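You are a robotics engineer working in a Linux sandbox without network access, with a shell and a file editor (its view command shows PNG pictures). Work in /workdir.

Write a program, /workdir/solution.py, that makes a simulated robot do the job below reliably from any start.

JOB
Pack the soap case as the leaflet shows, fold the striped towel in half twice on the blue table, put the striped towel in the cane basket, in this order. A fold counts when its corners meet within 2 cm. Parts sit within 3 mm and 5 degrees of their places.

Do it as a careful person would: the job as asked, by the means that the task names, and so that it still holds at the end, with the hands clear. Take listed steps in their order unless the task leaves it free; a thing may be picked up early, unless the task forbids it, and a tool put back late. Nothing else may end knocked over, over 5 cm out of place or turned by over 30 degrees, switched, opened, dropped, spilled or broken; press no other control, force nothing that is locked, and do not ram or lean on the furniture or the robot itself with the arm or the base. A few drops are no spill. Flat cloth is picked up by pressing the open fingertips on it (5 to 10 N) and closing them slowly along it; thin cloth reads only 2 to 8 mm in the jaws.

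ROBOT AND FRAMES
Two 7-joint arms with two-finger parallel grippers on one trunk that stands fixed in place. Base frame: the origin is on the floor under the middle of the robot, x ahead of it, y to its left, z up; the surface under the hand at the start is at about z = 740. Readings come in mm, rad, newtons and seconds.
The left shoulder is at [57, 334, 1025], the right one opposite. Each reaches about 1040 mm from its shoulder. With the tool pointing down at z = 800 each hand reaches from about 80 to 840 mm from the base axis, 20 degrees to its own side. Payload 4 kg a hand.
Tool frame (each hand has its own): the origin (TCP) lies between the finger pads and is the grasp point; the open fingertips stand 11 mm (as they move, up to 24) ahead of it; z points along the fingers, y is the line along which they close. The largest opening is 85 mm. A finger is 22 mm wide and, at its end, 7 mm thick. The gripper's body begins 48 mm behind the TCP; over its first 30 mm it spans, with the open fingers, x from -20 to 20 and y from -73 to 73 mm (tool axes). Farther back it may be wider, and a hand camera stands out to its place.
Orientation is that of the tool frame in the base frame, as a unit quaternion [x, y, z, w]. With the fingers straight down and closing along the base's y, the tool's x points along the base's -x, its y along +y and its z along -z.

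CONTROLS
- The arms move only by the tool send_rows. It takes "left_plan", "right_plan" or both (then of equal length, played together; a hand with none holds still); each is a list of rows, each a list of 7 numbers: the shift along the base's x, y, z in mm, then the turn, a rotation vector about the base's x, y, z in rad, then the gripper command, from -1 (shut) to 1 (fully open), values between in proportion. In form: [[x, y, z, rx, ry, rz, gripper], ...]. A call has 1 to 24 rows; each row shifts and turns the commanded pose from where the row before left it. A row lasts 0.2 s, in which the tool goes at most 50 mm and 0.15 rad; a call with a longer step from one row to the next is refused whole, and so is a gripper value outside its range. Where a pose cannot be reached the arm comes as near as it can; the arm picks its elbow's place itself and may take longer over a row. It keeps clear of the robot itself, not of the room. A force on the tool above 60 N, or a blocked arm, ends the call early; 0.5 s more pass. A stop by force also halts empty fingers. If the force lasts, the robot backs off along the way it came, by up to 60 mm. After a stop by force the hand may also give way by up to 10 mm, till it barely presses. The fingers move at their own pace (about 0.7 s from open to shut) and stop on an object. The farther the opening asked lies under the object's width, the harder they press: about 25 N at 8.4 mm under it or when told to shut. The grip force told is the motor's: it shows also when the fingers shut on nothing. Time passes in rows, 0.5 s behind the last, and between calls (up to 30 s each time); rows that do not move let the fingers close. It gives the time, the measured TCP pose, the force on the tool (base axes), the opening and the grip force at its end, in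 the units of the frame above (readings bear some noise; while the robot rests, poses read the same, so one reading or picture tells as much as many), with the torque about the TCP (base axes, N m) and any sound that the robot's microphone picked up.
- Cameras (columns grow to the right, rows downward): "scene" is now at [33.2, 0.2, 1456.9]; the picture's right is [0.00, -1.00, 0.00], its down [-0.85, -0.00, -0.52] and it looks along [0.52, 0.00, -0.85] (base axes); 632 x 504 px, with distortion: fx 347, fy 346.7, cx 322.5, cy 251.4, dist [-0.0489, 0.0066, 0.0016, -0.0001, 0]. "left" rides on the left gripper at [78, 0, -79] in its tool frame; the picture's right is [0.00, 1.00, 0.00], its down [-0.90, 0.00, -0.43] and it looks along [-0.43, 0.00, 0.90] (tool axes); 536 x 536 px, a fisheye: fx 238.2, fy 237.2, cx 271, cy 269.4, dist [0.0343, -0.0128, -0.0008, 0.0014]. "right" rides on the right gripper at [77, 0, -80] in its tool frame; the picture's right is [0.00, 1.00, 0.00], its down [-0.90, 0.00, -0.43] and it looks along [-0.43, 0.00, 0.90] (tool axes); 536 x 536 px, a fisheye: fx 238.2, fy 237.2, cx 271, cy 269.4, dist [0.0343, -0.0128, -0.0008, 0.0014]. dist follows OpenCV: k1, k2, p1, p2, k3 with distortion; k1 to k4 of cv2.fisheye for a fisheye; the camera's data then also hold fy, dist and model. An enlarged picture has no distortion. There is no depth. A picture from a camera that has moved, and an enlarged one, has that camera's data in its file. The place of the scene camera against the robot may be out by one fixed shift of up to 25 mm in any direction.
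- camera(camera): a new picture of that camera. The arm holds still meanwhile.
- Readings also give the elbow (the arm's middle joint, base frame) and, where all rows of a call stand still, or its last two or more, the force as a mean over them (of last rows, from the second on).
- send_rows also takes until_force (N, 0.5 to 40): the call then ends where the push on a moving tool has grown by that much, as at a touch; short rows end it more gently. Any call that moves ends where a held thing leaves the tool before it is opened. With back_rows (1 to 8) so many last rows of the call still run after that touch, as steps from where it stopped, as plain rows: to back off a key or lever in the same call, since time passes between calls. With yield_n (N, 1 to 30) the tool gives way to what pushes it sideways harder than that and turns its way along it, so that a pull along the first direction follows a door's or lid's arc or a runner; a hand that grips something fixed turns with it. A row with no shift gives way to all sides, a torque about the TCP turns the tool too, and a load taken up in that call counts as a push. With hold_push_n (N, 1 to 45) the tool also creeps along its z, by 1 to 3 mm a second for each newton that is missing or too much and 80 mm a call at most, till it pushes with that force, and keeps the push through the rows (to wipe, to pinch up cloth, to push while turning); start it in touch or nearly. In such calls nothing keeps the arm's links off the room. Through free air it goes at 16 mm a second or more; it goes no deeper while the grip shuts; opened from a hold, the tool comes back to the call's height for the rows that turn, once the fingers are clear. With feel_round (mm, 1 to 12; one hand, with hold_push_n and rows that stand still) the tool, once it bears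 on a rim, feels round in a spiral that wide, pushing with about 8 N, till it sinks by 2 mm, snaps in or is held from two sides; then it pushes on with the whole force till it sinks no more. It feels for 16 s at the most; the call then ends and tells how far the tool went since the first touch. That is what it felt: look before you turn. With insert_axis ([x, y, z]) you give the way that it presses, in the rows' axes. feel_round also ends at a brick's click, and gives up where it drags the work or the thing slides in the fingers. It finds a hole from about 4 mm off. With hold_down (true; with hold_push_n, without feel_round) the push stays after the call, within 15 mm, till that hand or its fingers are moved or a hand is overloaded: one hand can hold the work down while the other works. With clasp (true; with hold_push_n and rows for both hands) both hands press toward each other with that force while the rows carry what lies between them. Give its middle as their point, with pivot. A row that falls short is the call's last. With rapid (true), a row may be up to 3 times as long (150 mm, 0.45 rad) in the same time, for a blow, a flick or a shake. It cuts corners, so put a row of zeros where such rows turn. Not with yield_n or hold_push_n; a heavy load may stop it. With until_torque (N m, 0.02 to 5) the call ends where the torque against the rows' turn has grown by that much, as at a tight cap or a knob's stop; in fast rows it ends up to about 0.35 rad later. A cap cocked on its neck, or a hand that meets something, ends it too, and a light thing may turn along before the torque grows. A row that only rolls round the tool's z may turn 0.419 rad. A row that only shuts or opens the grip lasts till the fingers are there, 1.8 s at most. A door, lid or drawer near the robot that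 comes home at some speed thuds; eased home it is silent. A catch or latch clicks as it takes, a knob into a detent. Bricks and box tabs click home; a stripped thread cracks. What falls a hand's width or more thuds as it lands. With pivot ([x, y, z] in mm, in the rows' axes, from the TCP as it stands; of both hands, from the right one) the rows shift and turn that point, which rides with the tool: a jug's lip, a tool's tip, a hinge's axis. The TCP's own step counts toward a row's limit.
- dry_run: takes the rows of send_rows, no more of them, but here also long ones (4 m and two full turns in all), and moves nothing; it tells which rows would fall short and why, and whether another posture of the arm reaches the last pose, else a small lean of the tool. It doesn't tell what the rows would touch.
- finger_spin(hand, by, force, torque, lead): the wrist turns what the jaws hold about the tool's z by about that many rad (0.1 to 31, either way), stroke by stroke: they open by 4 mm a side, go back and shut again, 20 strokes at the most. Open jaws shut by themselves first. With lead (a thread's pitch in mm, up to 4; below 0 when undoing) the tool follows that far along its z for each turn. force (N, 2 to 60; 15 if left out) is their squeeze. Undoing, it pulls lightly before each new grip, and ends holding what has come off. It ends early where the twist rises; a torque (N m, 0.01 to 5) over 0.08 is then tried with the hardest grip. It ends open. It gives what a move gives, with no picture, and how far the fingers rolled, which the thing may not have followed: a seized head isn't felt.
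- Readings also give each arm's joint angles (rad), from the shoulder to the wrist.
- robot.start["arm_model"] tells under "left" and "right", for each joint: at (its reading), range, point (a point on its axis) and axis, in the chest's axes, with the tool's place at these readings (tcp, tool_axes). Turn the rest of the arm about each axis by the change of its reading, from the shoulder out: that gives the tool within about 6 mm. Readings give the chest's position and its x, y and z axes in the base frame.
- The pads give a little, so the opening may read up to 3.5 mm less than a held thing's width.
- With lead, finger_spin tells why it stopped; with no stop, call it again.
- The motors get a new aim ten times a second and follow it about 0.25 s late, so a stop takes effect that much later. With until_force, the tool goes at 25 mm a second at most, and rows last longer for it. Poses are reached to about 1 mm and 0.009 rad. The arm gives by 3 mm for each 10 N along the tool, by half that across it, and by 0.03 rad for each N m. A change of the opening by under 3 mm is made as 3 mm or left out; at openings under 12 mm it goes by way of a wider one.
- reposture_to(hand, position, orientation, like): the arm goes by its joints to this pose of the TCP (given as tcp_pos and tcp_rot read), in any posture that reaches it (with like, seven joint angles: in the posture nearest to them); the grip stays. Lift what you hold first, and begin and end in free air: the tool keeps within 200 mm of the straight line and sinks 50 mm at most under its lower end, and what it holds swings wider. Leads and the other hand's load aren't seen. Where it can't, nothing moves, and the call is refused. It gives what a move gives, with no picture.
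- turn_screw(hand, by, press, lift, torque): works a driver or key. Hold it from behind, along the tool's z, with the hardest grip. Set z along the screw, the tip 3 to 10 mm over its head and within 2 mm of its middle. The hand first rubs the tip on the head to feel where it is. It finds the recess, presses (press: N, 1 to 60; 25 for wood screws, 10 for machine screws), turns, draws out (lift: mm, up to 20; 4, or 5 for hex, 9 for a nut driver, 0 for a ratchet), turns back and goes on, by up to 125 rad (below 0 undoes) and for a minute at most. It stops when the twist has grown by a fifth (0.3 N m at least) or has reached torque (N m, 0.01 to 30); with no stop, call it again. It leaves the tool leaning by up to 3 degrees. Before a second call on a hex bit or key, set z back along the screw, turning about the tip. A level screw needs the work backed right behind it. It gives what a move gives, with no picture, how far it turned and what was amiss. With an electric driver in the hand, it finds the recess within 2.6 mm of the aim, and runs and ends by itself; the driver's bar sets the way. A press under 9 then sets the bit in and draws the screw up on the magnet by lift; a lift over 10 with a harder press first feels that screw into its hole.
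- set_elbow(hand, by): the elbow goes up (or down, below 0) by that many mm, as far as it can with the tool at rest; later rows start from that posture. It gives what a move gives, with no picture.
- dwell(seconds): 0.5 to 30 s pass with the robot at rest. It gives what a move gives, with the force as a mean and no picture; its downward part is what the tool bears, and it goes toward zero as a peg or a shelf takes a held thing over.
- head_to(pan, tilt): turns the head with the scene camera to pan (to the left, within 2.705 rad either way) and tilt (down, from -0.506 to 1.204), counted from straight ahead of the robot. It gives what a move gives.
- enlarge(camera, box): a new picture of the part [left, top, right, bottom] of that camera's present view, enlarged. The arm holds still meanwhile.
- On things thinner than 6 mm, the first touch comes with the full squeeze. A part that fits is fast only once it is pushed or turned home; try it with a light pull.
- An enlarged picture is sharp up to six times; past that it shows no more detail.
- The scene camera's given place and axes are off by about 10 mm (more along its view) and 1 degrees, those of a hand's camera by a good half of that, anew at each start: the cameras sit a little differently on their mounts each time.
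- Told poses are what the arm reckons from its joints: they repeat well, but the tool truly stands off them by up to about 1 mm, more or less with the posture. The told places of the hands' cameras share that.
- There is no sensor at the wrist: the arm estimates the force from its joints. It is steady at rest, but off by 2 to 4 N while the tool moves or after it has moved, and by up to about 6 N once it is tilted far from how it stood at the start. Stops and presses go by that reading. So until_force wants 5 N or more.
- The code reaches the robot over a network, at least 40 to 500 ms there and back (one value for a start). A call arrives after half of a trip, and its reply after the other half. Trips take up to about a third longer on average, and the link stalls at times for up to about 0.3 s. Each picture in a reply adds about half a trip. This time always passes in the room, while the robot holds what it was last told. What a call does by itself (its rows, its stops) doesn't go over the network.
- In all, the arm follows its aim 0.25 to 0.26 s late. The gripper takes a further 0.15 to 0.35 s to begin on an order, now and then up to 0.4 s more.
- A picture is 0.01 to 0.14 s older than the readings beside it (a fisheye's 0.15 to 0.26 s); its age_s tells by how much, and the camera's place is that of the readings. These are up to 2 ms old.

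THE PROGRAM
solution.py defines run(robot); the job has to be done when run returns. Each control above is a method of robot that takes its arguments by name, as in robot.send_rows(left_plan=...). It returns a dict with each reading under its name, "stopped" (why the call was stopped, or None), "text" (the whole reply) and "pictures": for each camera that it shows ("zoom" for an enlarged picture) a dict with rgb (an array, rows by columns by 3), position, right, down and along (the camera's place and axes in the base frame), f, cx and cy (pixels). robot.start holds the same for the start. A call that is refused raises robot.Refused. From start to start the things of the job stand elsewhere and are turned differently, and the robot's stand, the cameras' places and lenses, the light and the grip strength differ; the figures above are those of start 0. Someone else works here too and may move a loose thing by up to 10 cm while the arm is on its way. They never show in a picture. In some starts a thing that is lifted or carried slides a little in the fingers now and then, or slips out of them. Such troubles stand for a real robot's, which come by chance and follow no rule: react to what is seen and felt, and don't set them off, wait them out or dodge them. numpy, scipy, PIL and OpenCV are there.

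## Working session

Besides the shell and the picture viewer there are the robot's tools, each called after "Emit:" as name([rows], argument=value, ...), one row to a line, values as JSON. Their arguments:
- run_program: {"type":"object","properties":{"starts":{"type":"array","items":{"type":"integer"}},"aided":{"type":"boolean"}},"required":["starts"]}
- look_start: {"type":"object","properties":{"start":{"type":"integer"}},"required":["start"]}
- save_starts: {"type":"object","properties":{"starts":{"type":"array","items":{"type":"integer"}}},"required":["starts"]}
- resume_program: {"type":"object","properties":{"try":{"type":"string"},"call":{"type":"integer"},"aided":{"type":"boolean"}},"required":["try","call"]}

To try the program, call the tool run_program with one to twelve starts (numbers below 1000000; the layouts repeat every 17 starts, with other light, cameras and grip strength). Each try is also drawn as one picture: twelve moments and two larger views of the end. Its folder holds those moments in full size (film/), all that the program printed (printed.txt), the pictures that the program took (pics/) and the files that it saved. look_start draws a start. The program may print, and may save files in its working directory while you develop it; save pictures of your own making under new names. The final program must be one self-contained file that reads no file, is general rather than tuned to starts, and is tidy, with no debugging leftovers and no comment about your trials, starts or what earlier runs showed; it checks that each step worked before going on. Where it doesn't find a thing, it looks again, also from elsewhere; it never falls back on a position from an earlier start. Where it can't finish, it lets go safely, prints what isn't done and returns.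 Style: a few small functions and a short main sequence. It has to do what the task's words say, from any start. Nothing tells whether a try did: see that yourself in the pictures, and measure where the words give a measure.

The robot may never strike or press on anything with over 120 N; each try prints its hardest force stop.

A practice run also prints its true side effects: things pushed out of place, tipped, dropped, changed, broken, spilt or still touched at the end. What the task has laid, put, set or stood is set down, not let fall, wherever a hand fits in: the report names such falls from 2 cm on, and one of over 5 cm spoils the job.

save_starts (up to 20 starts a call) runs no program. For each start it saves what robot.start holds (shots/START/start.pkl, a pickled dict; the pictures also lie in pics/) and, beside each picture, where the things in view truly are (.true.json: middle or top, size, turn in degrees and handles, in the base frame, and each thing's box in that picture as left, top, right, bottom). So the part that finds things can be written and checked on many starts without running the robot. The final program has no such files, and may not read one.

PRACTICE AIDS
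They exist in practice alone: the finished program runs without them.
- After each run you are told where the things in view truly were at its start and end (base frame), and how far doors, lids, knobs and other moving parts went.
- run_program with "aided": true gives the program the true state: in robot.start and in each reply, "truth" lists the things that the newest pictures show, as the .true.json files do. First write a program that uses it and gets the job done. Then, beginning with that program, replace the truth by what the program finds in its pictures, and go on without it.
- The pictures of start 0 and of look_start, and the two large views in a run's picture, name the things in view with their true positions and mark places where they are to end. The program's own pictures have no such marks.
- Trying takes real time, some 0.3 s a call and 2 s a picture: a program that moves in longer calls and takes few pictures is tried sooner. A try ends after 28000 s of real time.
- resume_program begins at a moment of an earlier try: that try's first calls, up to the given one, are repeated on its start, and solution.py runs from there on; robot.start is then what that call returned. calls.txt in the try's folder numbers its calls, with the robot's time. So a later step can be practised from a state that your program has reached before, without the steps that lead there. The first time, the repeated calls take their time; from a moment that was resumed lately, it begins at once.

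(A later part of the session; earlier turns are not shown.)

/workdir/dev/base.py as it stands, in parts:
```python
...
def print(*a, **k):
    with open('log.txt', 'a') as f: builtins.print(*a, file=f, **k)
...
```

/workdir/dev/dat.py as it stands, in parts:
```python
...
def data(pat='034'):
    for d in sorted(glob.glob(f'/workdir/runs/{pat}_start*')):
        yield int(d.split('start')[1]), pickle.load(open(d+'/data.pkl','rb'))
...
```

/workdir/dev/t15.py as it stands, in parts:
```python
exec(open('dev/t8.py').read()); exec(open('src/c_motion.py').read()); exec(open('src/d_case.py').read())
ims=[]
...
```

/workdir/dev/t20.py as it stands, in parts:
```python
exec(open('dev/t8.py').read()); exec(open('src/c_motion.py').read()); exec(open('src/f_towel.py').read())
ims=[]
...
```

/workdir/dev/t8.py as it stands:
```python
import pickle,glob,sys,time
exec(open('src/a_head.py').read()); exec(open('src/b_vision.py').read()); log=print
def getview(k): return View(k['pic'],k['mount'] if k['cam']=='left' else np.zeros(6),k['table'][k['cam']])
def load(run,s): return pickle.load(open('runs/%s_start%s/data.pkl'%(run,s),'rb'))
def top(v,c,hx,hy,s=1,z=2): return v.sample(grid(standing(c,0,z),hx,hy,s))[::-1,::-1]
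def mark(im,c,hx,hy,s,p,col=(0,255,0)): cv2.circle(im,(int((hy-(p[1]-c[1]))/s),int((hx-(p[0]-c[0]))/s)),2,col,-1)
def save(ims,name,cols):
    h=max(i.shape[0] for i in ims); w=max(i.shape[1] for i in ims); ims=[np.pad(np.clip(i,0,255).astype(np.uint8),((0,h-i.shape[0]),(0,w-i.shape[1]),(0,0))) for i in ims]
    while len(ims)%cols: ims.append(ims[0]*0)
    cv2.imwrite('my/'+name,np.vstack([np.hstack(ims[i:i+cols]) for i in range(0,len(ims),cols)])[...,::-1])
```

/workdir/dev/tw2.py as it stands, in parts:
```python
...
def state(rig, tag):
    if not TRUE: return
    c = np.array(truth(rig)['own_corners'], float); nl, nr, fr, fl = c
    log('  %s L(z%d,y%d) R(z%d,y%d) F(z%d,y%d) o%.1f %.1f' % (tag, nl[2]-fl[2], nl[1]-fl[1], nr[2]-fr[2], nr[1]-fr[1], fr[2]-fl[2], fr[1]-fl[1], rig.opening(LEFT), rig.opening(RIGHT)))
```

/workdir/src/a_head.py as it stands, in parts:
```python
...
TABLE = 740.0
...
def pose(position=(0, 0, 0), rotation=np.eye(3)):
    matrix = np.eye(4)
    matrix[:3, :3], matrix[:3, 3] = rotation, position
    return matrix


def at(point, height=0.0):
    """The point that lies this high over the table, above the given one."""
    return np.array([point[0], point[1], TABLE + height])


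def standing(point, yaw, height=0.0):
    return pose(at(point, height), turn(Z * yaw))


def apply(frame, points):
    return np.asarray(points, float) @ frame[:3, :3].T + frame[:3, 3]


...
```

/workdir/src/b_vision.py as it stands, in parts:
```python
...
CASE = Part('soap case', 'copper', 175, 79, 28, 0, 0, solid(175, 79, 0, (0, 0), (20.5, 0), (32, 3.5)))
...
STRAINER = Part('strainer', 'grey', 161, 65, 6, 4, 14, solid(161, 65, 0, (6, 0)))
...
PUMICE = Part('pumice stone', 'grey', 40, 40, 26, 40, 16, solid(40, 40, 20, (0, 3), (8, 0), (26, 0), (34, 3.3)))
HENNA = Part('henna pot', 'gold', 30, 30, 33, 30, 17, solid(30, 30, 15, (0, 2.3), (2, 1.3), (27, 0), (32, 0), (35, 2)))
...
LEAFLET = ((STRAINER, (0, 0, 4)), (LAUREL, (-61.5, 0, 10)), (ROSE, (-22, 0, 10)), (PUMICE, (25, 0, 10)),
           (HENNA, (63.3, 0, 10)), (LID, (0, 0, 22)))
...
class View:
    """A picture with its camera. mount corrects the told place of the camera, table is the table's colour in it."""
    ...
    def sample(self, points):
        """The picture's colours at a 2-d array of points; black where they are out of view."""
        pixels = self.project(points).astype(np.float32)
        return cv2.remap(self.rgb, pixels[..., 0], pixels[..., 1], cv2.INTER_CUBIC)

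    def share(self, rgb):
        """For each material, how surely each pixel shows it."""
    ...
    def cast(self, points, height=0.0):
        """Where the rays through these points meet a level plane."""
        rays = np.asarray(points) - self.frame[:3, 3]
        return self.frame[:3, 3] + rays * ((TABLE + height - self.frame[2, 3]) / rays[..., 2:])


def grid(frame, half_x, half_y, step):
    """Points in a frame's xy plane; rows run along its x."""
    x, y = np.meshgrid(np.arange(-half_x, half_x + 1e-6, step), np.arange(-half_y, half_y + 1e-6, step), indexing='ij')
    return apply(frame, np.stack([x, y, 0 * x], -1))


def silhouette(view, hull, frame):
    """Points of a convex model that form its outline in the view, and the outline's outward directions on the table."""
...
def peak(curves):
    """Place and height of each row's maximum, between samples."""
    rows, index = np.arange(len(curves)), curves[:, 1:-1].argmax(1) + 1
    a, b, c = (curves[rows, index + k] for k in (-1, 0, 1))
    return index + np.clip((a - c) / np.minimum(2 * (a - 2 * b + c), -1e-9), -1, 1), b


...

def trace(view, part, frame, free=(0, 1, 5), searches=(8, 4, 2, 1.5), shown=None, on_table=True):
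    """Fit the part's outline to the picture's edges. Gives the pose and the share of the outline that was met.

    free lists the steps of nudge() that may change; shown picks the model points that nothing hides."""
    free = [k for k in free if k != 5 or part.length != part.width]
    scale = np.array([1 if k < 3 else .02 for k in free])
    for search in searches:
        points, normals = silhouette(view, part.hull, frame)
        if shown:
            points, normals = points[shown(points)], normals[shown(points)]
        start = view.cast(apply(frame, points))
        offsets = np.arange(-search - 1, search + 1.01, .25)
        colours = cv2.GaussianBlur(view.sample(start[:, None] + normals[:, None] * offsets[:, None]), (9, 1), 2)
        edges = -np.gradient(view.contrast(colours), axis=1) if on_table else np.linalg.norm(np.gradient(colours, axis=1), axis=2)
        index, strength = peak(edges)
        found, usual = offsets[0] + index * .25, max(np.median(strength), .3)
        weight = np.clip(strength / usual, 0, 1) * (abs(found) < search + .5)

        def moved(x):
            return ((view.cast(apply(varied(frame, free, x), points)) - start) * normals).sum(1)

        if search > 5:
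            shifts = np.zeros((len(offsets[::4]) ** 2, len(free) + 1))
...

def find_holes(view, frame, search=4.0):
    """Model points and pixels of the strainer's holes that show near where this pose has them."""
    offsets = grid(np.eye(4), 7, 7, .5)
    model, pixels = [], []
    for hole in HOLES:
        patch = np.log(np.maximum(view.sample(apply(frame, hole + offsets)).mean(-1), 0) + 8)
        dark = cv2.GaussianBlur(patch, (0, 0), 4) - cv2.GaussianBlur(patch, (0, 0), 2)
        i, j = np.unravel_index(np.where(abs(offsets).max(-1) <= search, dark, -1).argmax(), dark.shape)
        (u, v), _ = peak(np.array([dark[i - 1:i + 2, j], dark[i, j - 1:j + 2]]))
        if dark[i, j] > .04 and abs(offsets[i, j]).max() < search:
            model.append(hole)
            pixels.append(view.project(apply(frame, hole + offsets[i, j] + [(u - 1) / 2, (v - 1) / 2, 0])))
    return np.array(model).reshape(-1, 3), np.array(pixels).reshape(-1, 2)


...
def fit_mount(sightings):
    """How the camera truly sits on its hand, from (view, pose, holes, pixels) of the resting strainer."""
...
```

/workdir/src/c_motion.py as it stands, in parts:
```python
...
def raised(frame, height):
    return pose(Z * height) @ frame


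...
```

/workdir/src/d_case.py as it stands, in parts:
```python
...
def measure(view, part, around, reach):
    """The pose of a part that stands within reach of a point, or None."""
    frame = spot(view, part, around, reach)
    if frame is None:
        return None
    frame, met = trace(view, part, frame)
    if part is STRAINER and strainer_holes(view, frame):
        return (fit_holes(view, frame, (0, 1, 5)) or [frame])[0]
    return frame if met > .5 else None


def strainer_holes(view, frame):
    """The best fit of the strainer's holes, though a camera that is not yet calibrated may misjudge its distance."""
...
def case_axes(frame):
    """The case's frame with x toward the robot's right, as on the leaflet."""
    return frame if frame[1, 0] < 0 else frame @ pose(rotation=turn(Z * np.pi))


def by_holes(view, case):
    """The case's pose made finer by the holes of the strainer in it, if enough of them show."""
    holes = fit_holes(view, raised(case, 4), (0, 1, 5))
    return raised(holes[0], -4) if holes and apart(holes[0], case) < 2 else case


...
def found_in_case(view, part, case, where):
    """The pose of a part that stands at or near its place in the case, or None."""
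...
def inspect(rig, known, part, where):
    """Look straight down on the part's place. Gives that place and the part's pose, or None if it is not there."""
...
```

View /workdir/my/a1.png

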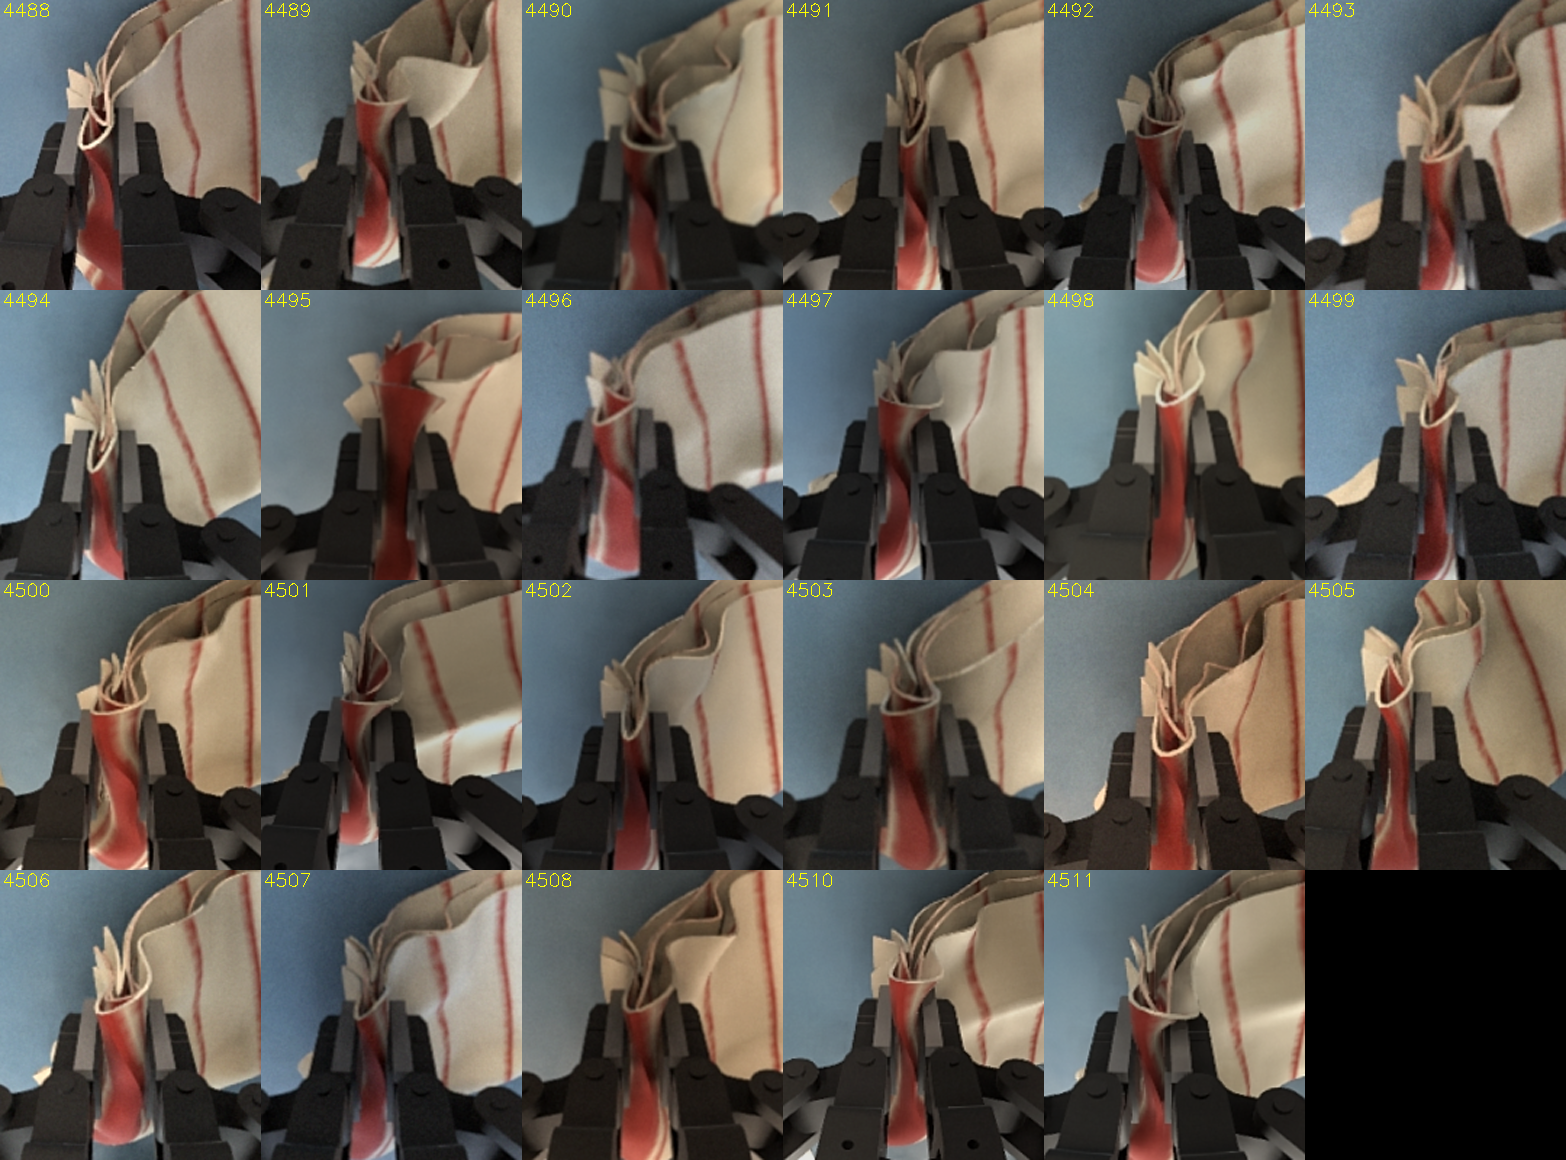

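```bash
cd /workdir; for d in $(ls -d runs/059_start* | sort -t t -k3 -V); do grep CYC $d/log.txt | awk -v s=${d##*start} '{printf "%s %s,%s,%s,%s o %s %s gf %s S %s\n", s,$2,$3,$4,$5,$12,$13,$15,$19}'; done; cat dev/m8.py | head -70
```

```text
4289 80,12,16,0 o 8.8 8.0 gf 27.1 S 16
4289 80,12,16,0.015 o 56.8 8.8 gf 9.8 S 30
4302 80,12,16,0.015 o 13.6 9.7 gf 27.6 S 15
4302 80,12,16,-0.015 o 9.9 9.7 gf 31.0 S 34
4320 80,12,16,-0.015 o 11.2 8.8 gf 27.9 S 17
4320 84,10,14,0 o 13.2 10.0 gf 28.2 S 31
4338 84,10,14,0 o 14.4 8.4 gf 19.1 S 14
4338 80,12,11,0 o 12.2 9.1 gf 20.1 S 13
4338 68,12,17,0 o 15.2 14.1 gf 20.5 S 19
4338 80,12,16,0 o 11.8 9.1 gf 20.9 S 31
4360 80,12,11,0 o 12.0 7.2 gf 38.4 S 13
4360 68,12,17,0 o 11.5 11.2 gf 39.0 S 11
4360 80,12,16,0 o 10.0 9.6 gf 37.3 S 12
4360 80,12,16,0.015 o 10.8 9.6 gf 34.2 S 13
4360 80,12,16,-0.015 o 9.6 9.2 gf 36.8 S 12
4360 84,10,14,0 o 10.3 10.0 gf 33.0 S 13
4379 68,12,17,0 o 13.9 9.1 gf 30.6 S 9
4379 80,12,16,0 o 9.1 8.4 gf 32.7 S 7
4379 80,12,16,0.015 o 8.9 8.4 gf 32.9 S 10
4379 80,12,16,-0.015 o 9.1 8.9 gf 32.6 S 9
4379 84,10,14,0 o 8.4 8.4 gf 32.4 S 13
4379 80,12,11,0 o 9.6 9.1 gf 32.8 S 17
4398 80,12,16,0 o 13.2 7.6 gf 37.2 S 15
4398 80,12,16,0.015 o 10.4 8.0 gf 38.5 S 13
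4416 80,12,16,0.015 o 9.6 8.9 gf 19.9 S 28
4434 80,12,16,-0.015 o 14.0 10.8 gf 29.7 S 12
4434 84,10,14,0 o 10.0 10.0 gf 29.3 S 13
4434 80,12,11,0 o 8.8 8.8 gf 31.4 S 14
4434 68,12,17,0 o 14.8 14.0 gf 28.7 S 32
4452 84,10,14,0 o 7.6 6.7 gf 31.3 S 13
4452 80,12,11,0 o 8.8 8.8 gf 31.7 S 12
4452 68,12,17,0 o 9.2 9.2 gf 35.4 S 11
4452 80,12,16,0 o 9.2 7.6 gf 32.5 S 26
4470 80,12,11,0 o 8.0 8.0 gf 32.7 S 13
4470 68,12,17,0 o 11.0 9.9 gf 35.7 S 40
4482 68,12,17,0 o 13.4 12.2 gf 37.0 S 12
4482 80,12,16,0 o 9.9 9.3 gf 35.8 S 34
def hangs(rig):
    t = truth(rig); c = np.array(t['own_corners'], float); return 'z%s S%d' % ((c[:, 2]-741).astype(int), spread(c))
def take_packet(rig, cloth):
    opening, inset, side = T['grip']
    along, yaw = cloth.frame[:3, 0], heading(cloth.frame[:, 0])
    point = apply(cloth.frame, (inset + opening / 2 - cloth.size[0] / 2, cloth.size[1] / 2 - side - 12, 0))
    c = np.array(TRUE['striped towel']['own_corners'], float); log('  ends', ((point - along*opening/2 - c) @ along).round(), ((c - point) @ cloth.frame[:3, 1]).round())
    pinch(rig, cloth, {RIGHT: fingertips(point, 4, down(yaw - np.pi / 2))}, opening, 14, -along)
    rig.look(RIGHT)
    log('  tipz %.1f' % (apply(rig.tool(RIGHT), Z*24)[2]-TABLE)); grips = {RIGHT: fingertips(apply(rig.tool(RIGHT), Z * 24), 1, down(yaw - np.pi / 2))}; O = [rig.opening(RIGHT)]
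    for dz in (5,):
        rig.play({RIGHT: [rig.row(RIGHT, Z*dz/2)]*2 + [rig.row(RIGHT)]}); O.append(rig.opening(RIGHT))
    rig.look(RIGHT)
    start = crease(apply(grips[RIGHT], Z * 24), yaw)
    carry(rig, grips, start, [crease(start[:3, 3] + along * far, yaw, height) for far, height in ((0, 20), (15, 60))], step=12); O.append(rig.opening(RIGHT)); rig.look(RIGHT)
    carry(rig, grips, start, [crease(start[:3, 3] + along * far, yaw, height) for far, height in ((37, 92), (74, 143), (74, 183))]); O.append(rig.opening(RIGHT))
    log('  OPEN', *O, hangs(rig)); check_held(rig, grips)
    return np.linalg.inv(start) @ grips[RIGHT]
def lay_in_basket(rig, held, basket):
    def over(x, y, height): return in_reach(RIGHT, crease(apply(basket, (x, y, 0)), heading(basket[:, 0]), height) @ held)
    for _ in range(3):
        rig.move({RIGHT: [over(70, 15, 205)]}, step=25, settle=3)
        seen_at = spot(rig.look(RIGHT), BASKET, basket[:3, 3], 130)
        if seen_at is None or apart(seen_at, basket) < 20: break
        basket = seen_at
    check_held(rig, [RIGHT])
    rig.move({RIGHT: [over(*step) for step in ((70, 15, 138), (50, 17, 113), (20, 22, 88), (-85, 42, 33))]}, step=20)
    rig.move({RIGHT: [over(*step) for step in ((-62, 42, 13),)]}, step=10); rig.look(RIGHT)
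    rel(rig, 'down', heading(basket[:, 0]))
    bx = basket[:3, 0]; mode = T['rel']
    def tips(x, y, h, tilt=0): return in_reach(RIGHT, fingertips(apply(basket, (x, y, 0)), h, lean(bx, tilt) @ down(heading(bx) - np.pi/2)))
    if mode == 'flap':
        rig.move({RIGHT: [tips(-62, 42, 13, .15)]}, step=10)
        unpinch(rig, [RIGHT], 60, 8, -bx)
        press(rig, {RIGHT: [rig.row(RIGHT, -bx*6)]*7 + [rig.row(RIGHT)]}, 8)
    else:
        rig.jaws(50, RIGHT, rows=5); rig.rise(RIGHT, 80); rig.asked[RIGHT] = 25
        rel(rig, 'AIR', heading(bx)); rig.go(RIGHT, camera_over(basket[:3, 3], 260, -np.pi/2), settle=2); rig.look(RIGHT); KEPT[-1]['tag'] = 'air'
        x = {'body': -5, 'crease': 25}[mode]
        rig.move({RIGHT: [tips(x, 20, 70), tips(x, 20, 20)]}, step=30)
        press(rig, {RIGHT: [rig.row(RIGHT)]*8 + [rig.row(RIGHT, bx*8)]*8 + [rig.row(RIGHT)]}, 7)
    rig.rise(RIGHT)
    rel(rig, 'END', heading(basket[:, 0]))
    return basket[:3, 3]
_close = close_case
def close_case(rig, place, held):
    if T.get('err'): place = nudge(place, (*T['err'][:2], 0, 0, 0, T.pop('err')[2]))
    return _close(rig, place, held)
def main(robot):
    rig = Rig(robot); V = START//17 % 12
    T.update(variant(V)); log(*T.values())
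    rig.ready(RIGHT, (420, -380, 1040)); rig.ready(LEFT, (520, 340, 1040))
    known = {}; calibrate(rig, known)
    if 'err' in T:
        survey(rig, known, CASE)
        for part, where in (LEAFLET[0], LEAFLET[5]): pack(rig, known, part, where)
    stow_towel(rig, fold_towel(rig))
def run(robot): dev_run(robot, main)
```

```bash
cd /workdir; for r in 057 058; do for d in $(ls -d runs/${r}_start* | sort -t t -k3 -V); do f=$d/log.txt; grep -q OPEN $f && echo "$r ${d##*start} $(head -1 $f | grep -o '([0-9]*, [0-9]*, [0-9]*)' | tr -d ' ' | head -1) $(grep ' ends' $f | tail -1| sed 's/ ends//') $(grep OPEN $f | tail -1 | sed 's/OPEN//')"; done; done | tr -s ' '; head -3 runs/061_start4506/pics/194_right.json | cut -c1-600
```

```text
057 3876 (80,12,24) [14. 10. 11. 13.] [18. 17. 26. 12.] 8.1 8.1 8.1 7.5 7.5 7.5 7.5 z[169 177 173 171] S13
057 3894 (74,13,24) [13. 14. 14. 12.] [23. 17. 23. 17.] 7.9 7.9 7.9 7.9 7.6 7.6 7.6 z[167 174 173 169] S13
057 3912 (80,8,24) [9. 7. 7. 8.] [27. 18. 25. 17.] 12.2 11.9 11.9 11.9 11.9 11.5 11.5 z[181 177 182 182] S12
057 3930 (80,12,24) [12. 9. 9. 10.] [24. 17. 26. 13.] 7.5 7.3 7.3 7.3 7.3 7.3 7.3 z[172 175 175 174] S14
057 3966 (80,8,24) [7. 7. 6. 7.] [28. 14. 23. 15.] 86.1 84.5 83.5 81.6 72.3 8.8 8.8 z[140 148 144 141] S17
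057 3984 (80,12,24) [10. 10. 10. 11.] [26. 18. 26. 17.] 7.2 7.2 7.2 7.2 6.8 6.8 6.8 z[168 174 174 171] S14
057 4020 (80,8,24) [7. 6. 7. 7.] [26. 18. 24. 16.] 12.4 12.1 12.1 11.5 11.5 11.5 11.5 z[182 183 183 184] S10
057 4056 (74,13,24) [12. 11. 9. 12.] [24. 17. 28. 18.] 7.3 6.6 6.6 6.6 6.6 6.6 6.6 z[169 179 173 172] S16
057 4074 (80,8,24) [8. 6. 7. 6.] [26. 14. 21. 14.] 9.2 8.7 8.7 8.7 8.7 8.7 8.7 z[179 181 183 181] S11
058 4092 (74,14,24) [15. 13. 12. 13.] [23. 14. 23. 16.] 13.5 13.2 12.4 12.4 z[168 170 171 168] S12
058 4110 (74,14,24) [16. 15. 14. 15.] [25. 16. 25. 16.] 14.7 14.4 14.1 14.1 z[ 17 168 165 157] S188
058 4128 (74,14,24) [13. 13. 12. 13.] [28. 15. 23. 17.] 14.1 14.1 14.1 14.1 z[165 169 168 165] S17
058 4146 (76,16,24) [16. 15. 15. 16.] [24. 16. 24. 15.] 14.0 13.2 12.8 12.4 z[165 169 169 165] S13
058 4164 (76,16,24) [14. 13. 12. 14.] [27. 18. 26. 16.] 14.8 14.8 6.8 6.8 z[158 169 168 162] S15
058 4165 (76,16,24) [13. 14. 16. 13.] [26. 13. 19. 17.] 7.3 7.3 7.3 7.3 z[164 171 170 167] S18
058 4186 (74,14,24) [13. 13. 14. 13.] [29. 15. 20. 18.] 8.0 7.7 7.7 7.7 z[166 170 169 167] S16
058 4206 (74,14,24) [14. 13. 12. 13.] [25. 17. 28. 17.] 13.3 12.9 12.9 12.9 z[164 167 166 165] S10
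058 4225 (74,14,24) [13. 12. 14. 12.] [26. 14. 20. 15.] 14.7 14.3 14.0 14.0 z[168 168 169 168] S17
058 4244 (76,16,24) [17. 15. 14. 15.] [23. 20. 29. 18.] 6.4 5.9 5.9 5.9 z[ 0 171 168 158] S199
058 4273 (76,16,24) [17. 16. 15. 15.] [28. 16. 26. 19.] 13.3 13.3 11.6 11.6 z[168 172 168 168] S15
{"position": [441.2, 42.8, 897.5], "right": [0.9999, 0.0023, -0.016], "down": [0.0092, -0.8978, 0.4403], "along": [-0.0133, -0.4404, -0.8977], "f": 238.2, "cx": 271.0, "cy": 269.4, "fy": 237.2, "dist": [0.0343, -0.0128, -0.0008, 0.0014], "model": "fisheye", "age_s": 0.18}
```

```bash
cd /workdir; cat > dev/t23.py <<'E'
import sys,glob,cv2,numpy as np
F=sorted(glob.glob('runs/061_start4509/pics/*left.png'))[-8:]
ims=[]
for f in F:
    im=cv2.resize(cv2.imread(f)[70:260,150:400],None,fx=1.6,fy=1.6,interpolation=cv2.INTER_CUBIC); cv2.putText(im,f.split('/')[-1],(2,16),0,.6,(0,255,255),1); ims.append(im)
cv2.imwrite('my/a1.png',np.vstack([np.hstack(ims[i:i+4]) for i in (0,4)]))
E
python3 dev/t23.py
```

```text
(no output)
```

View /workdir/my/a1.png

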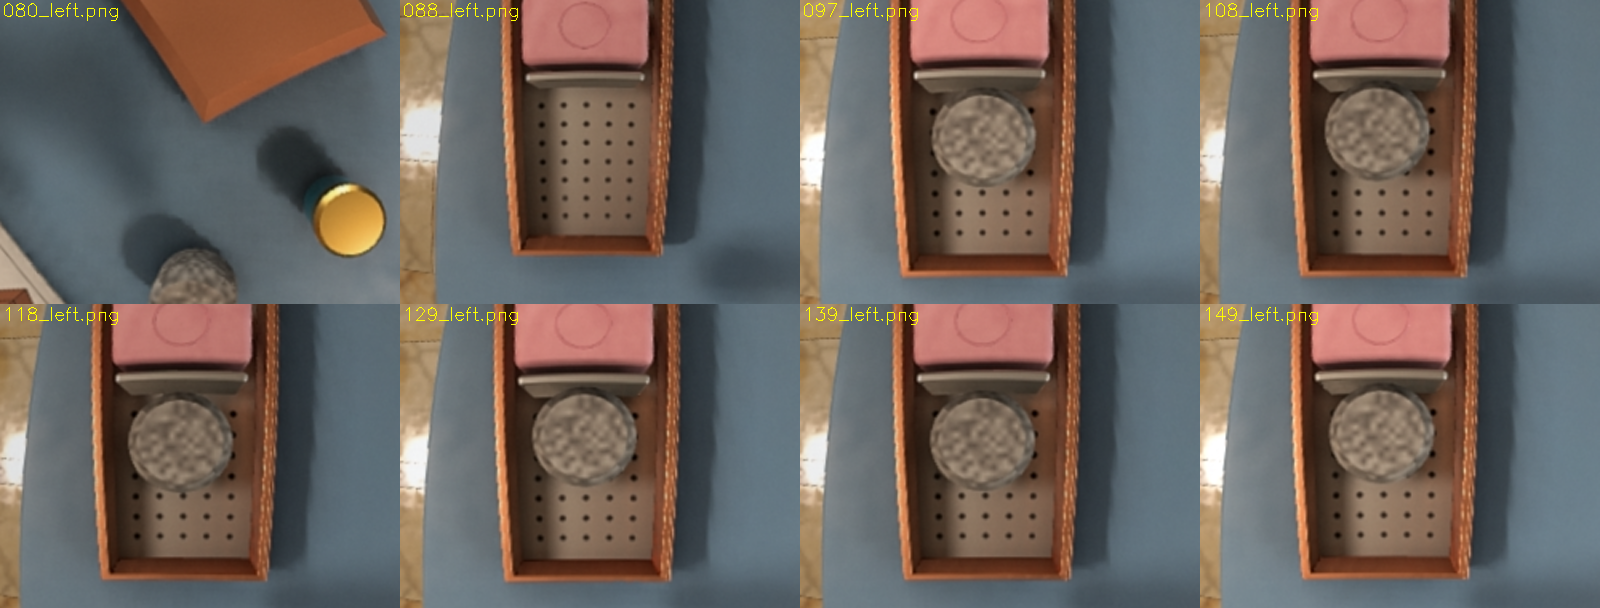

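```bash
cd /workdir; cat > dev/t24.py <<'E'
# collects inspect pictures of parts in the case from aided runs -> my/inspect.pkl
exec(open('dev/t8.py').read())
import json
NAMES = {'soap case': 'copper soap case', 'lid': 'copper case lid', 'strainer': 'soap strainer'}
S=[]
for d in sorted(glob.glob('runs/0[3-9][0-9]_*')):
    try: K=pickle.load(open(d+'/data.pkl','rb'))
    except Exception: continue
    if not K or 'notes' not in K[0]: continue
    part=None
    for k in K:
        for n in k['notes']:
            if n[0]=='pick': part=n[1]
        if k['tag'].startswith('inspect') and k['notes'] and part not in (None,'lid','strainer') and part in k['truth']:
            case=[n[2] for n in k['notes'] if n[0]=='case']
            if not case: continue
            t=k['truth'][part]; c=k['truth']['copper soap case']
            if abs(t['foot_top_z'][0]-750)>1.5: continue
            S.append(dict(run=d[5:],part=part,pic=k['pic'],mount=k['mount'],table=k.get('table',{}).get('left'),case=case[0],true=np.array(t['centre'])-c['centre'],strainer=np.array(t['centre'])-k['truth']['soap strainer']['centre']))
pickle.dump(S,open('my/inspect.pkl','wb')); print(len(S), sum(s['part']=='pumice stone' for s in S), S[-1]['true'])
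E
python3 dev/t24.py
cat > dev/t25.py <<'E'
exec(open('dev/t8.py').read()); exec(open('src/c_motion.py').read()); exec(open('src/d_case.py').read()); log=lambda *a:0
S=pickle.load(open('my/inspect.pkl','rb')); ims=[]
for part,where in LEAFLET[1:5]:
  E=[]
  for s in S:
    if s['part']!=part.name: continue
    v=View(s['pic'],s['mount'],s['table']); f=found_in_case(v,part,s['case'],where)
    if f is None: print('none',s['run'],part.name); continue
    e=s['case'][:3,:2].T@((f-s['case'])[:3,3]-s['strainer']); E.append(e)
    if part is PUMICE:
        im=np.clip(v.sample(grid(raised(f,26),30,30,.4)),0,255); im=(im*(220/np.percentile(im,98))).copy(); cv2.putText(im,'%.1f %.1f'%tuple(e),(2,12),0,.45,(0,255,0),1); ims.append(im)
  E=np.array(E); print(part.name,len(E),'mean',E.mean(0).round(2),'sd',E.std(0).round(2),'max',np.sort(np.linalg.norm(E,axis=1))[-4:].round(1))
save(ims,'a1.png',10)
E
python3 dev/t25.py
```

```text
117 30 [ 17. -61.  11.]
laurel soap 31 mean [-0.12 -0.06] sd [0.86 0.45] max [1.1 1.2 2.7 3.3]
rose soap 29 mean [ 0.21 -0.04] sd [1.64 0.45] max [1.1 1.4 4.2 7.4]
pumice stone 30 mean [ 0.07 -0.19] sd [0.86 0.54] max [1.5 1.5 1.5 1.7]
henna pot 27 mean [-0.15  0.04] sd [0.63 0.56] max [1.2 1.2 1.3 1.5]
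```

View /workdir/my/a1.png

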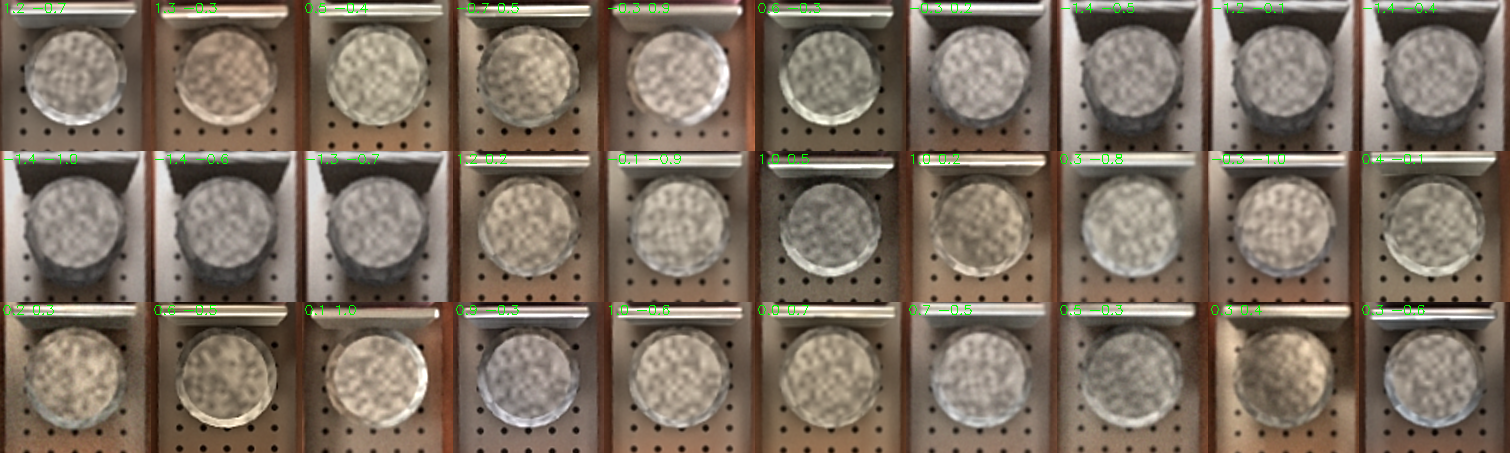

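```bash
cd /workdir; cat >> dev/t8.py <<'E'
import json
def pics(run,s):
    out=[]
    for f in sorted(glob.glob('runs/%s_start%s/pics/*.png'%(run,s))):
        p=json.load(open(f[:-3]+'json')); p['rgb']=cv2.imread(f)[...,::-1].copy(); p['name']=f.split('/')[-1][:-4]; out.append(p)
    return out
def offline_mount(P):
    "mount and table colour from the first pictures of an unaided try"
    L=[p for p in P if p['name'].endswith('left') and not p['name'].startswith('000')]; table=View(L[0]).table; S=[]
    for p in L[1:6]:
        v=View(p,np.zeros(6),table)
        if v.frame[2,3]>TABLE+260: continue
        f=measure(v,STRAINER,at(v.frame[:3,3]),130); h=f is not None and strainer_holes(v,f)
        if h: S.append((v,*h))
        if len(S)==3: break
    return fit_mount(S)[0],table
E
cat > dev/t26.py <<'E'
exec(open('dev/t8.py').read()); exec(open('src/c_motion.py').read()); exec(open('src/d_case.py').read()); log=lambda *a:0
P=pics('061',4509); mount,table=offline_mount(P); ims=[]; S=pickle.load(open('my/inspect.pkl','rb')); extra=[]
for p in P[-6:]:
    v=View(p,mount,table); case=by_holes(v,trace(v,CASE,standing((605,452),np.radians(-171)))[0]); case=case_axes(case)
    f=found_in_case(v,PUMICE,case,(25,0,10)); e=(np.linalg.inv(case)@f)[:2,3]; print(p['name'],e.round(1)); extra.append(dict(run='061_4509',part='pumice stone',pic=p,mount=mount,table=table,case=case))
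    im=np.clip(v.sample(grid(raised(f,26),36,36,.3)),0,255).copy(); cv2.circle(im,(120,120),67,(0,255,0)); ims.append(im)
pickle.dump(extra,open('my/inspect2.pkl','wb'))
for part,where in LEAFLET[1:3]:
  for s in S:
    if s['part']!=part.name: continue
    v=View(s['pic'],s['mount'],s['table']); f=found_in_case(v,part,s['case'],where); e=s['case'][:3,:2].T@((f-s['case'])[:3,3]-s['strainer'])
    if np.linalg.norm(e)>2:
        print(s['run'],part.name,e.round(1),(s['case'][:3,:2].T@s['strainer']).round(1)); im=np.clip(v.sample(grid(raised(f,30),36,36,.3)),0,255).copy(); cv2.rectangle(im,(120-87,120-55),(120+87,120+55),(0,255,0)); ims.append(im)
save(ims,'a1.png',6)
E
python3 dev/t26.py
```

```text
097_left [27.8  0.9]
108_left [22.1 -1.4]
118_left [28.3 -0. ]
129_left [22.2 -0.4]
139_left [27.9 -0.5]
149_left [22.2 -0.3]
050_start3066 laurel soap [ 2.7 -0.5] [-62.1   1.2]
050_start3066 laurel soap [-3.3  0.4] [-64.3  -0.8]
050_start3066 rose soap [ 4.2 -0.3] [-22.    0.7]
050_start3066 rose soap [7.4 0.1] [-25.1  -0. ]
```

View /workdir/my/a1.png

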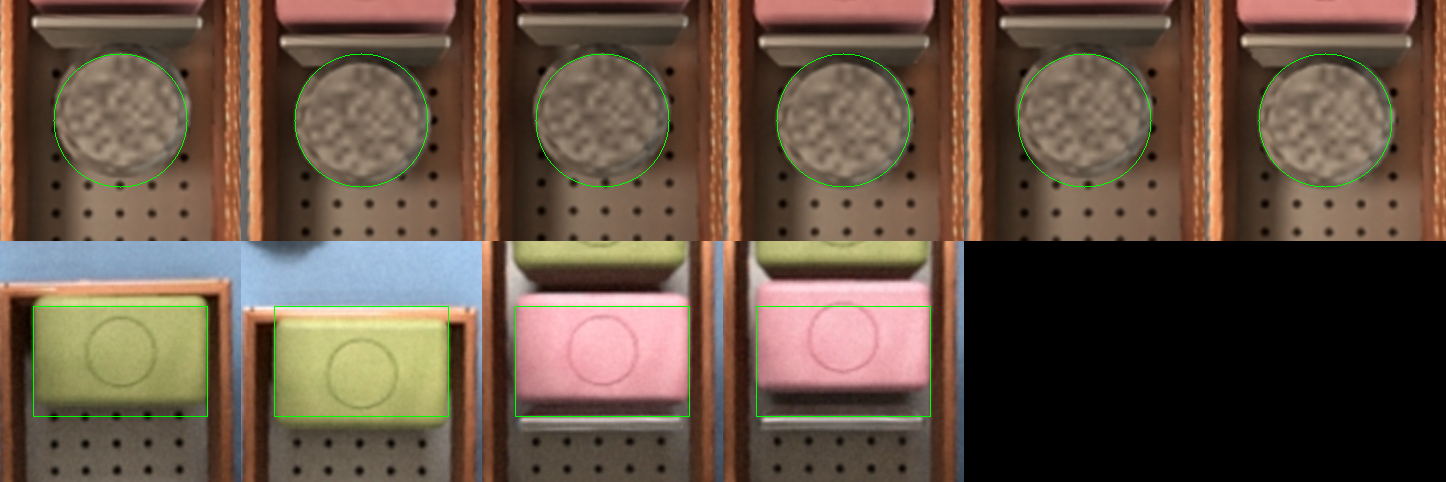

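```bash
cd /workdir; cat > dev/t27.py <<'E'
exec(open('dev/t8.py').read()); exec(open('src/c_motion.py').read()); exec(open('src/d_case.py').read()); log=lambda *a:0
S=pickle.load(open('my/inspect.pkl','rb')); S2=pickle.load(open('my/inspect2.pkl','rb'))
for s,t in zip(S2,[(25.4,.8),(22.5,-1.2),(25.6,0),(22.5,-.4),(25.2,-.5),(22.5,-.3)]): s['strainer']=s['case'][:3,:2]@t
S+=S2
def coarse(view,part,place,reach=10):
    """shift of the best colour template"""
    step=.5; half=reach+32
    points=grid(raised(place,part.top+3),half,half,step); share=view.share(view.sample(points)); own=share[part.colour]
    if part is HENNA: own=np.maximum(own,share['glare'])
    edge,normals=(a[::4] for a in silhouette(view,part.hull,place)); edge=view.cast(apply(place,edge),place[2,3]-TABLE+part.top+3)
    outside=(grid(raised(place,part.top+3),31,31,step)@normals.T-(edge*normals).sum(1)).max(-1)
    k=np.float32((outside<0)&(outside>-4)); r=np.float32((outside>0)&(outside<4))
    score=cv2.filter2D(own,-1,k/k.sum()-r/r.sum())[64:-64,64:-64]; i=np.unravel_index(score.argmax(),score.shape)
    return place@pose((i[0]*step-reach,i[1]*step-reach,0)),score.max()
def rings(view,part,place,circles,reach=10,sig=2):
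    sh=grid(np.eye(4),reach,reach,.5).reshape(-1,3); a=np.linspace(0,2*np.pi,96,endpoint=False); u=np.c_[np.cos(a),np.sin(a),0*a]; tot=0
    from scipy.ndimage import gaussian_filter1d
    for r,z in circles:
        f=lambda rr: np.log(np.maximum(view.sample(apply(place,sh[:,None]+u*rr+Z*z)),0)+8)
        d=np.linalg.norm(gaussian_filter1d(f(r+.7)-f(r-.7),sig,axis=1,mode='wrap'),axis=2)
        tot=tot+(d**.5).mean(1)
    return place@pose(sh[tot.argmax()]),tot.max()/np.median(tot)
def test(name,part,where,fn):
    E=[];Q=[]
    for s in S:
        if s['part']!=part.name: continue
        v=View(s['pic'],s['mount'],s['table'])
        for off in ((0,0,0),(3.3,-2.2,0),(-4.1,1.7,0)):
            f,q=fn(v,part,s['case']@pose(np.add(where,off))); E.append(s['case'][:3,:2].T@((f-s['case'])[:3,3]-s['strainer'])); Q.append(q)
    E=np.array(E); print(name,part.name,len(E),'mean',E.mean(0).round(2),'sd',E.std(0).round(2),'max',np.sort(np.linalg.norm(E,axis=1))[::-3][:5].round(1),'q',np.sort(Q)[[0,3,len(Q)//2]].round(2))
if __name__=='__main__':
  for part,where in LEAFLET[1:5]:
    if part is PUMICE:
        for sig in (1,2,4): test('rings%d'%sig,part,where,lambda v,p,f:rings(v,p,f,((20,26),(16.7,34)),sig=sig))
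        test('outer',part,where,lambda v,p,f:rings(v,p,f,((20,26),)))
    else:
        test('colour',part,where,coarse); test('c+trace',part,where,lambda v,p,f:trace(v,p,coarse(v,p,f)[0],searches=(1.5,1),on_table=False))
        if part is HENNA: test('rings',part,where,lambda v,p,f:rings(v,p,f,((15,32),(13,35))))
E
python3 dev/t27.py
```

```text
colour laurel soap 93 mean [-0.44 -0.07] sd [0.52 0.46] max [1.8 1.7 1.5 1.2 1.1] q [0.71 0.72 0.77]
c+trace laurel soap 93 mean [-0.14 -0.07] sd [0.46 0.46] max [1.2 1.2 1.1 1.1 0.9] q [0.69 0.72 0.96]
colour rose soap 87 mean [-0.62  0.05] sd [0.77 0.56] max [2.1 1.9 1.7 1.7 1.6] q [0.5  0.5  0.56]
c+trace rose soap 87 mean [-0.2  -0.04] sd [0.47 0.46] max [1.4 1.1 1.1 1.1 1. ] q [0.7  0.74 0.98]
rings1 pumice stone 108 mean [-0.14 -0.13] sd [1.38 0.58] max [11.6  1.9  1.7  1.7  1.6] q [1.32 1.37 1.56]
rings2 pumice stone 108 mean [-0.03 -0.16] sd [0.79 0.56] max [2.  1.7 1.6 1.5 1.5] q [1.36 1.42 1.64]
rings4 pumice stone 108 mean [-0.01 -0.16] sd [0.79 0.57] max [2.  1.7 1.7 1.6 1.5] q [1.48 1.55 1.78]
outer pumice stone 108 mean [-0.18 -0.13] sd [0.83 0.5 ] max [2.  1.9 1.8 1.7 1.7] q [1.54 1.57 1.83]
colour henna pot 81 mean [-0.32  0.09] sd [0.78 0.63] max [2.1 1.9 1.6 1.5 1.5] q [0.68 0.69 0.75]
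c+trace henna pot 81 mean [-0.13  0.05] sd [0.62 0.57] max [1.4 1.3 1.2 1.2 1.1] q [0.84 0.91 0.99]
rings henna pot 81 mean [-0.24  0.01] sd [0.66 0.6 ] max [1.6 1.5 1.5 1.4 1.1] q [1.86 1.92 2.18]
```

```bash
cd /workdir; cat > dev/t28.py <<'E'
__name__='x'; exec(open('dev/t27.py').read())
import inspect
src=open('src/b_vision.py').read(); src=src[src.index('def trace('):src.index('def find_holes')]
a=src.index("        colours = cv2.GaussianBlur(view.sample(start"); b=src.index("        index, strength = peak(edges)")
src=src[:a]+"        edges = EDGES(view, part, view.sample(start[:, None] + normals[:, None] * offsets[:, None]))\n"+src[b:]
exec(src)
def mk(sig,lg,gate):
    def E(view,part,rgb):
        c=cv2.GaussianBlur(rgb,(9,1+4*sig),2,sigmaY=max(sig,.1)); g=np.log(np.maximum(c,0)+8)*100 if lg else c
        e=np.linalg.norm(np.gradient(g,axis=1),axis=2)
        if gate and part.colour!='grey':
            sh=view.share(c); own=np.maximum(sh[part.colour],sh['glare']*(part is HENNA)); own=np.pad(own,((0,0),(5,5)),mode='edge')
            e=e*np.clip(own[:,:-10]-own[:,10:]+.1,.1,1)
        return e
    return E
for sig,lg,gate in ((0,0,0),(3,0,0),(3,1,0),(3,0,1),(3,1,1)):
    EDGES=mk(sig,lg,gate)
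    for part,where in LEAFLET[1:5]:
        if gate and part is PUMICE: continue
        test('s%d l%d g%d'%(sig,lg,gate),part,where,lambda v,p,f:trace(v,p,f,searches=(7,1.5,1),on_table=False))
E
python3 dev/t28.py | cut -c1-150
```

```text
s0 l0 g0 laurel soap 93 mean [-0.24 -0.07] sd [0.85 0.46] max [4.8 1.7 1.3 1.2 1.1] q [0.64 0.73 0.96]
s0 l0 g0 rose soap 87 mean [ 0.39 -0.04] sd [2.27 0.46] max [11.3  7.4  1.4  1.1  1.1] q [0.61 0.62 0.98]
s0 l0 g0 pumice stone 108 mean [ 0.07 -0.19] sd [0.88 0.52] max [2.7 1.7 1.5 1.5 1.5] q [0.52 0.6  0.74]
s0 l0 g0 henna pot 81 mean [-0.14  0.06] sd [0.63 0.57] max [1.4 1.3 1.3 1.2 1.2] q [0.7  0.84 0.99]
s3 l0 g0 laurel soap 93 mean [-0.26 -0.07] sd [0.77 0.47] max [4.8 1.8 1.3 1.2 1.2] q [0.62 0.7  1.  ]
s3 l0 g0 rose soap 87 mean [ 0.29 -0.04] sd [2.09 0.47] max [11.3  6.4  1.4  1.1  1.1] q [0.65 0.67 1.  ]
s3 l0 g0 pumice stone 108 mean [ 0.03 -0.13] sd [1.26 0.55] max [8.7 2.7 1.7 1.5 1.5] q [0.56 0.56 0.77]
s3 l0 g0 henna pot 81 mean [-0.13  0.07] sd [0.65 0.58] max [2.2 1.4 1.3 1.2 1.2] q [0.79 0.84 0.99]
s3 l1 g0 laurel soap 93 mean [-0.27 -0.06] sd [1.05 0.64] max [5.7 2.4 1.6 1.5 1.4] q [0.53 0.54 0.76]
s3 l1 g0 rose soap 87 mean [-0.04 -0.  ] sd [1.97 0.67] max [11.1  1.8  1.7  1.5  1.5] q [0.54 0.6  0.81]
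s3 l1 g0 pumice stone 108 mean [ 0.07 -0.15] sd [1.11 0.62] max [2.6 2.1 1.9 1.9 1.8] q [0.5  0.56 0.66]
s3 l1 g0 henna pot 81 mean [-0.02  0.11] sd [0.73 0.58] max [3.1 1.4 1.3 1.3 1.2] q [0.74 0.79 0.9 ]
s3 l0 g1 laurel soap 93 mean [-0.16 -0.01] sd [0.68 0.52] max [4.8 1.1 1.1 1.1 1. ] q [0.66 0.73 0.98]
s3 l0 g1 rose soap 87 mean [ 0.49 -0.01] sd [2.36 0.56] max [11.2  5.6  4.3  3.6  3.3] q [0.59 0.6  0.74]
s3 l0 g1 henna pot 81 mean [-0.23  0.11] sd [0.67 0.57] max [1.6 1.4 1.3 1.2 1.2] q [0.83 0.93 1.  ]
s3 l1 g1 laurel soap 93 mean [-0.46 -0.1 ] sd [0.7  0.65] max [4.4 1.7 1.5 1.5 1.4] q [0.52 0.53 0.75]
s3 l1 g1 rose soap 87 mean [-0.22  0.01] sd [1.92 0.77] max [11.1  3.1  1.8  1.7  1.7] q [0.49 0.52 0.61]
s3 l1 g1 henna pot 81 mean [-0.29  0.12] sd [0.76 0.57] max [3.4 1.5 1.4 1.3 1.3] q [0.64 0.78 0.97]
```

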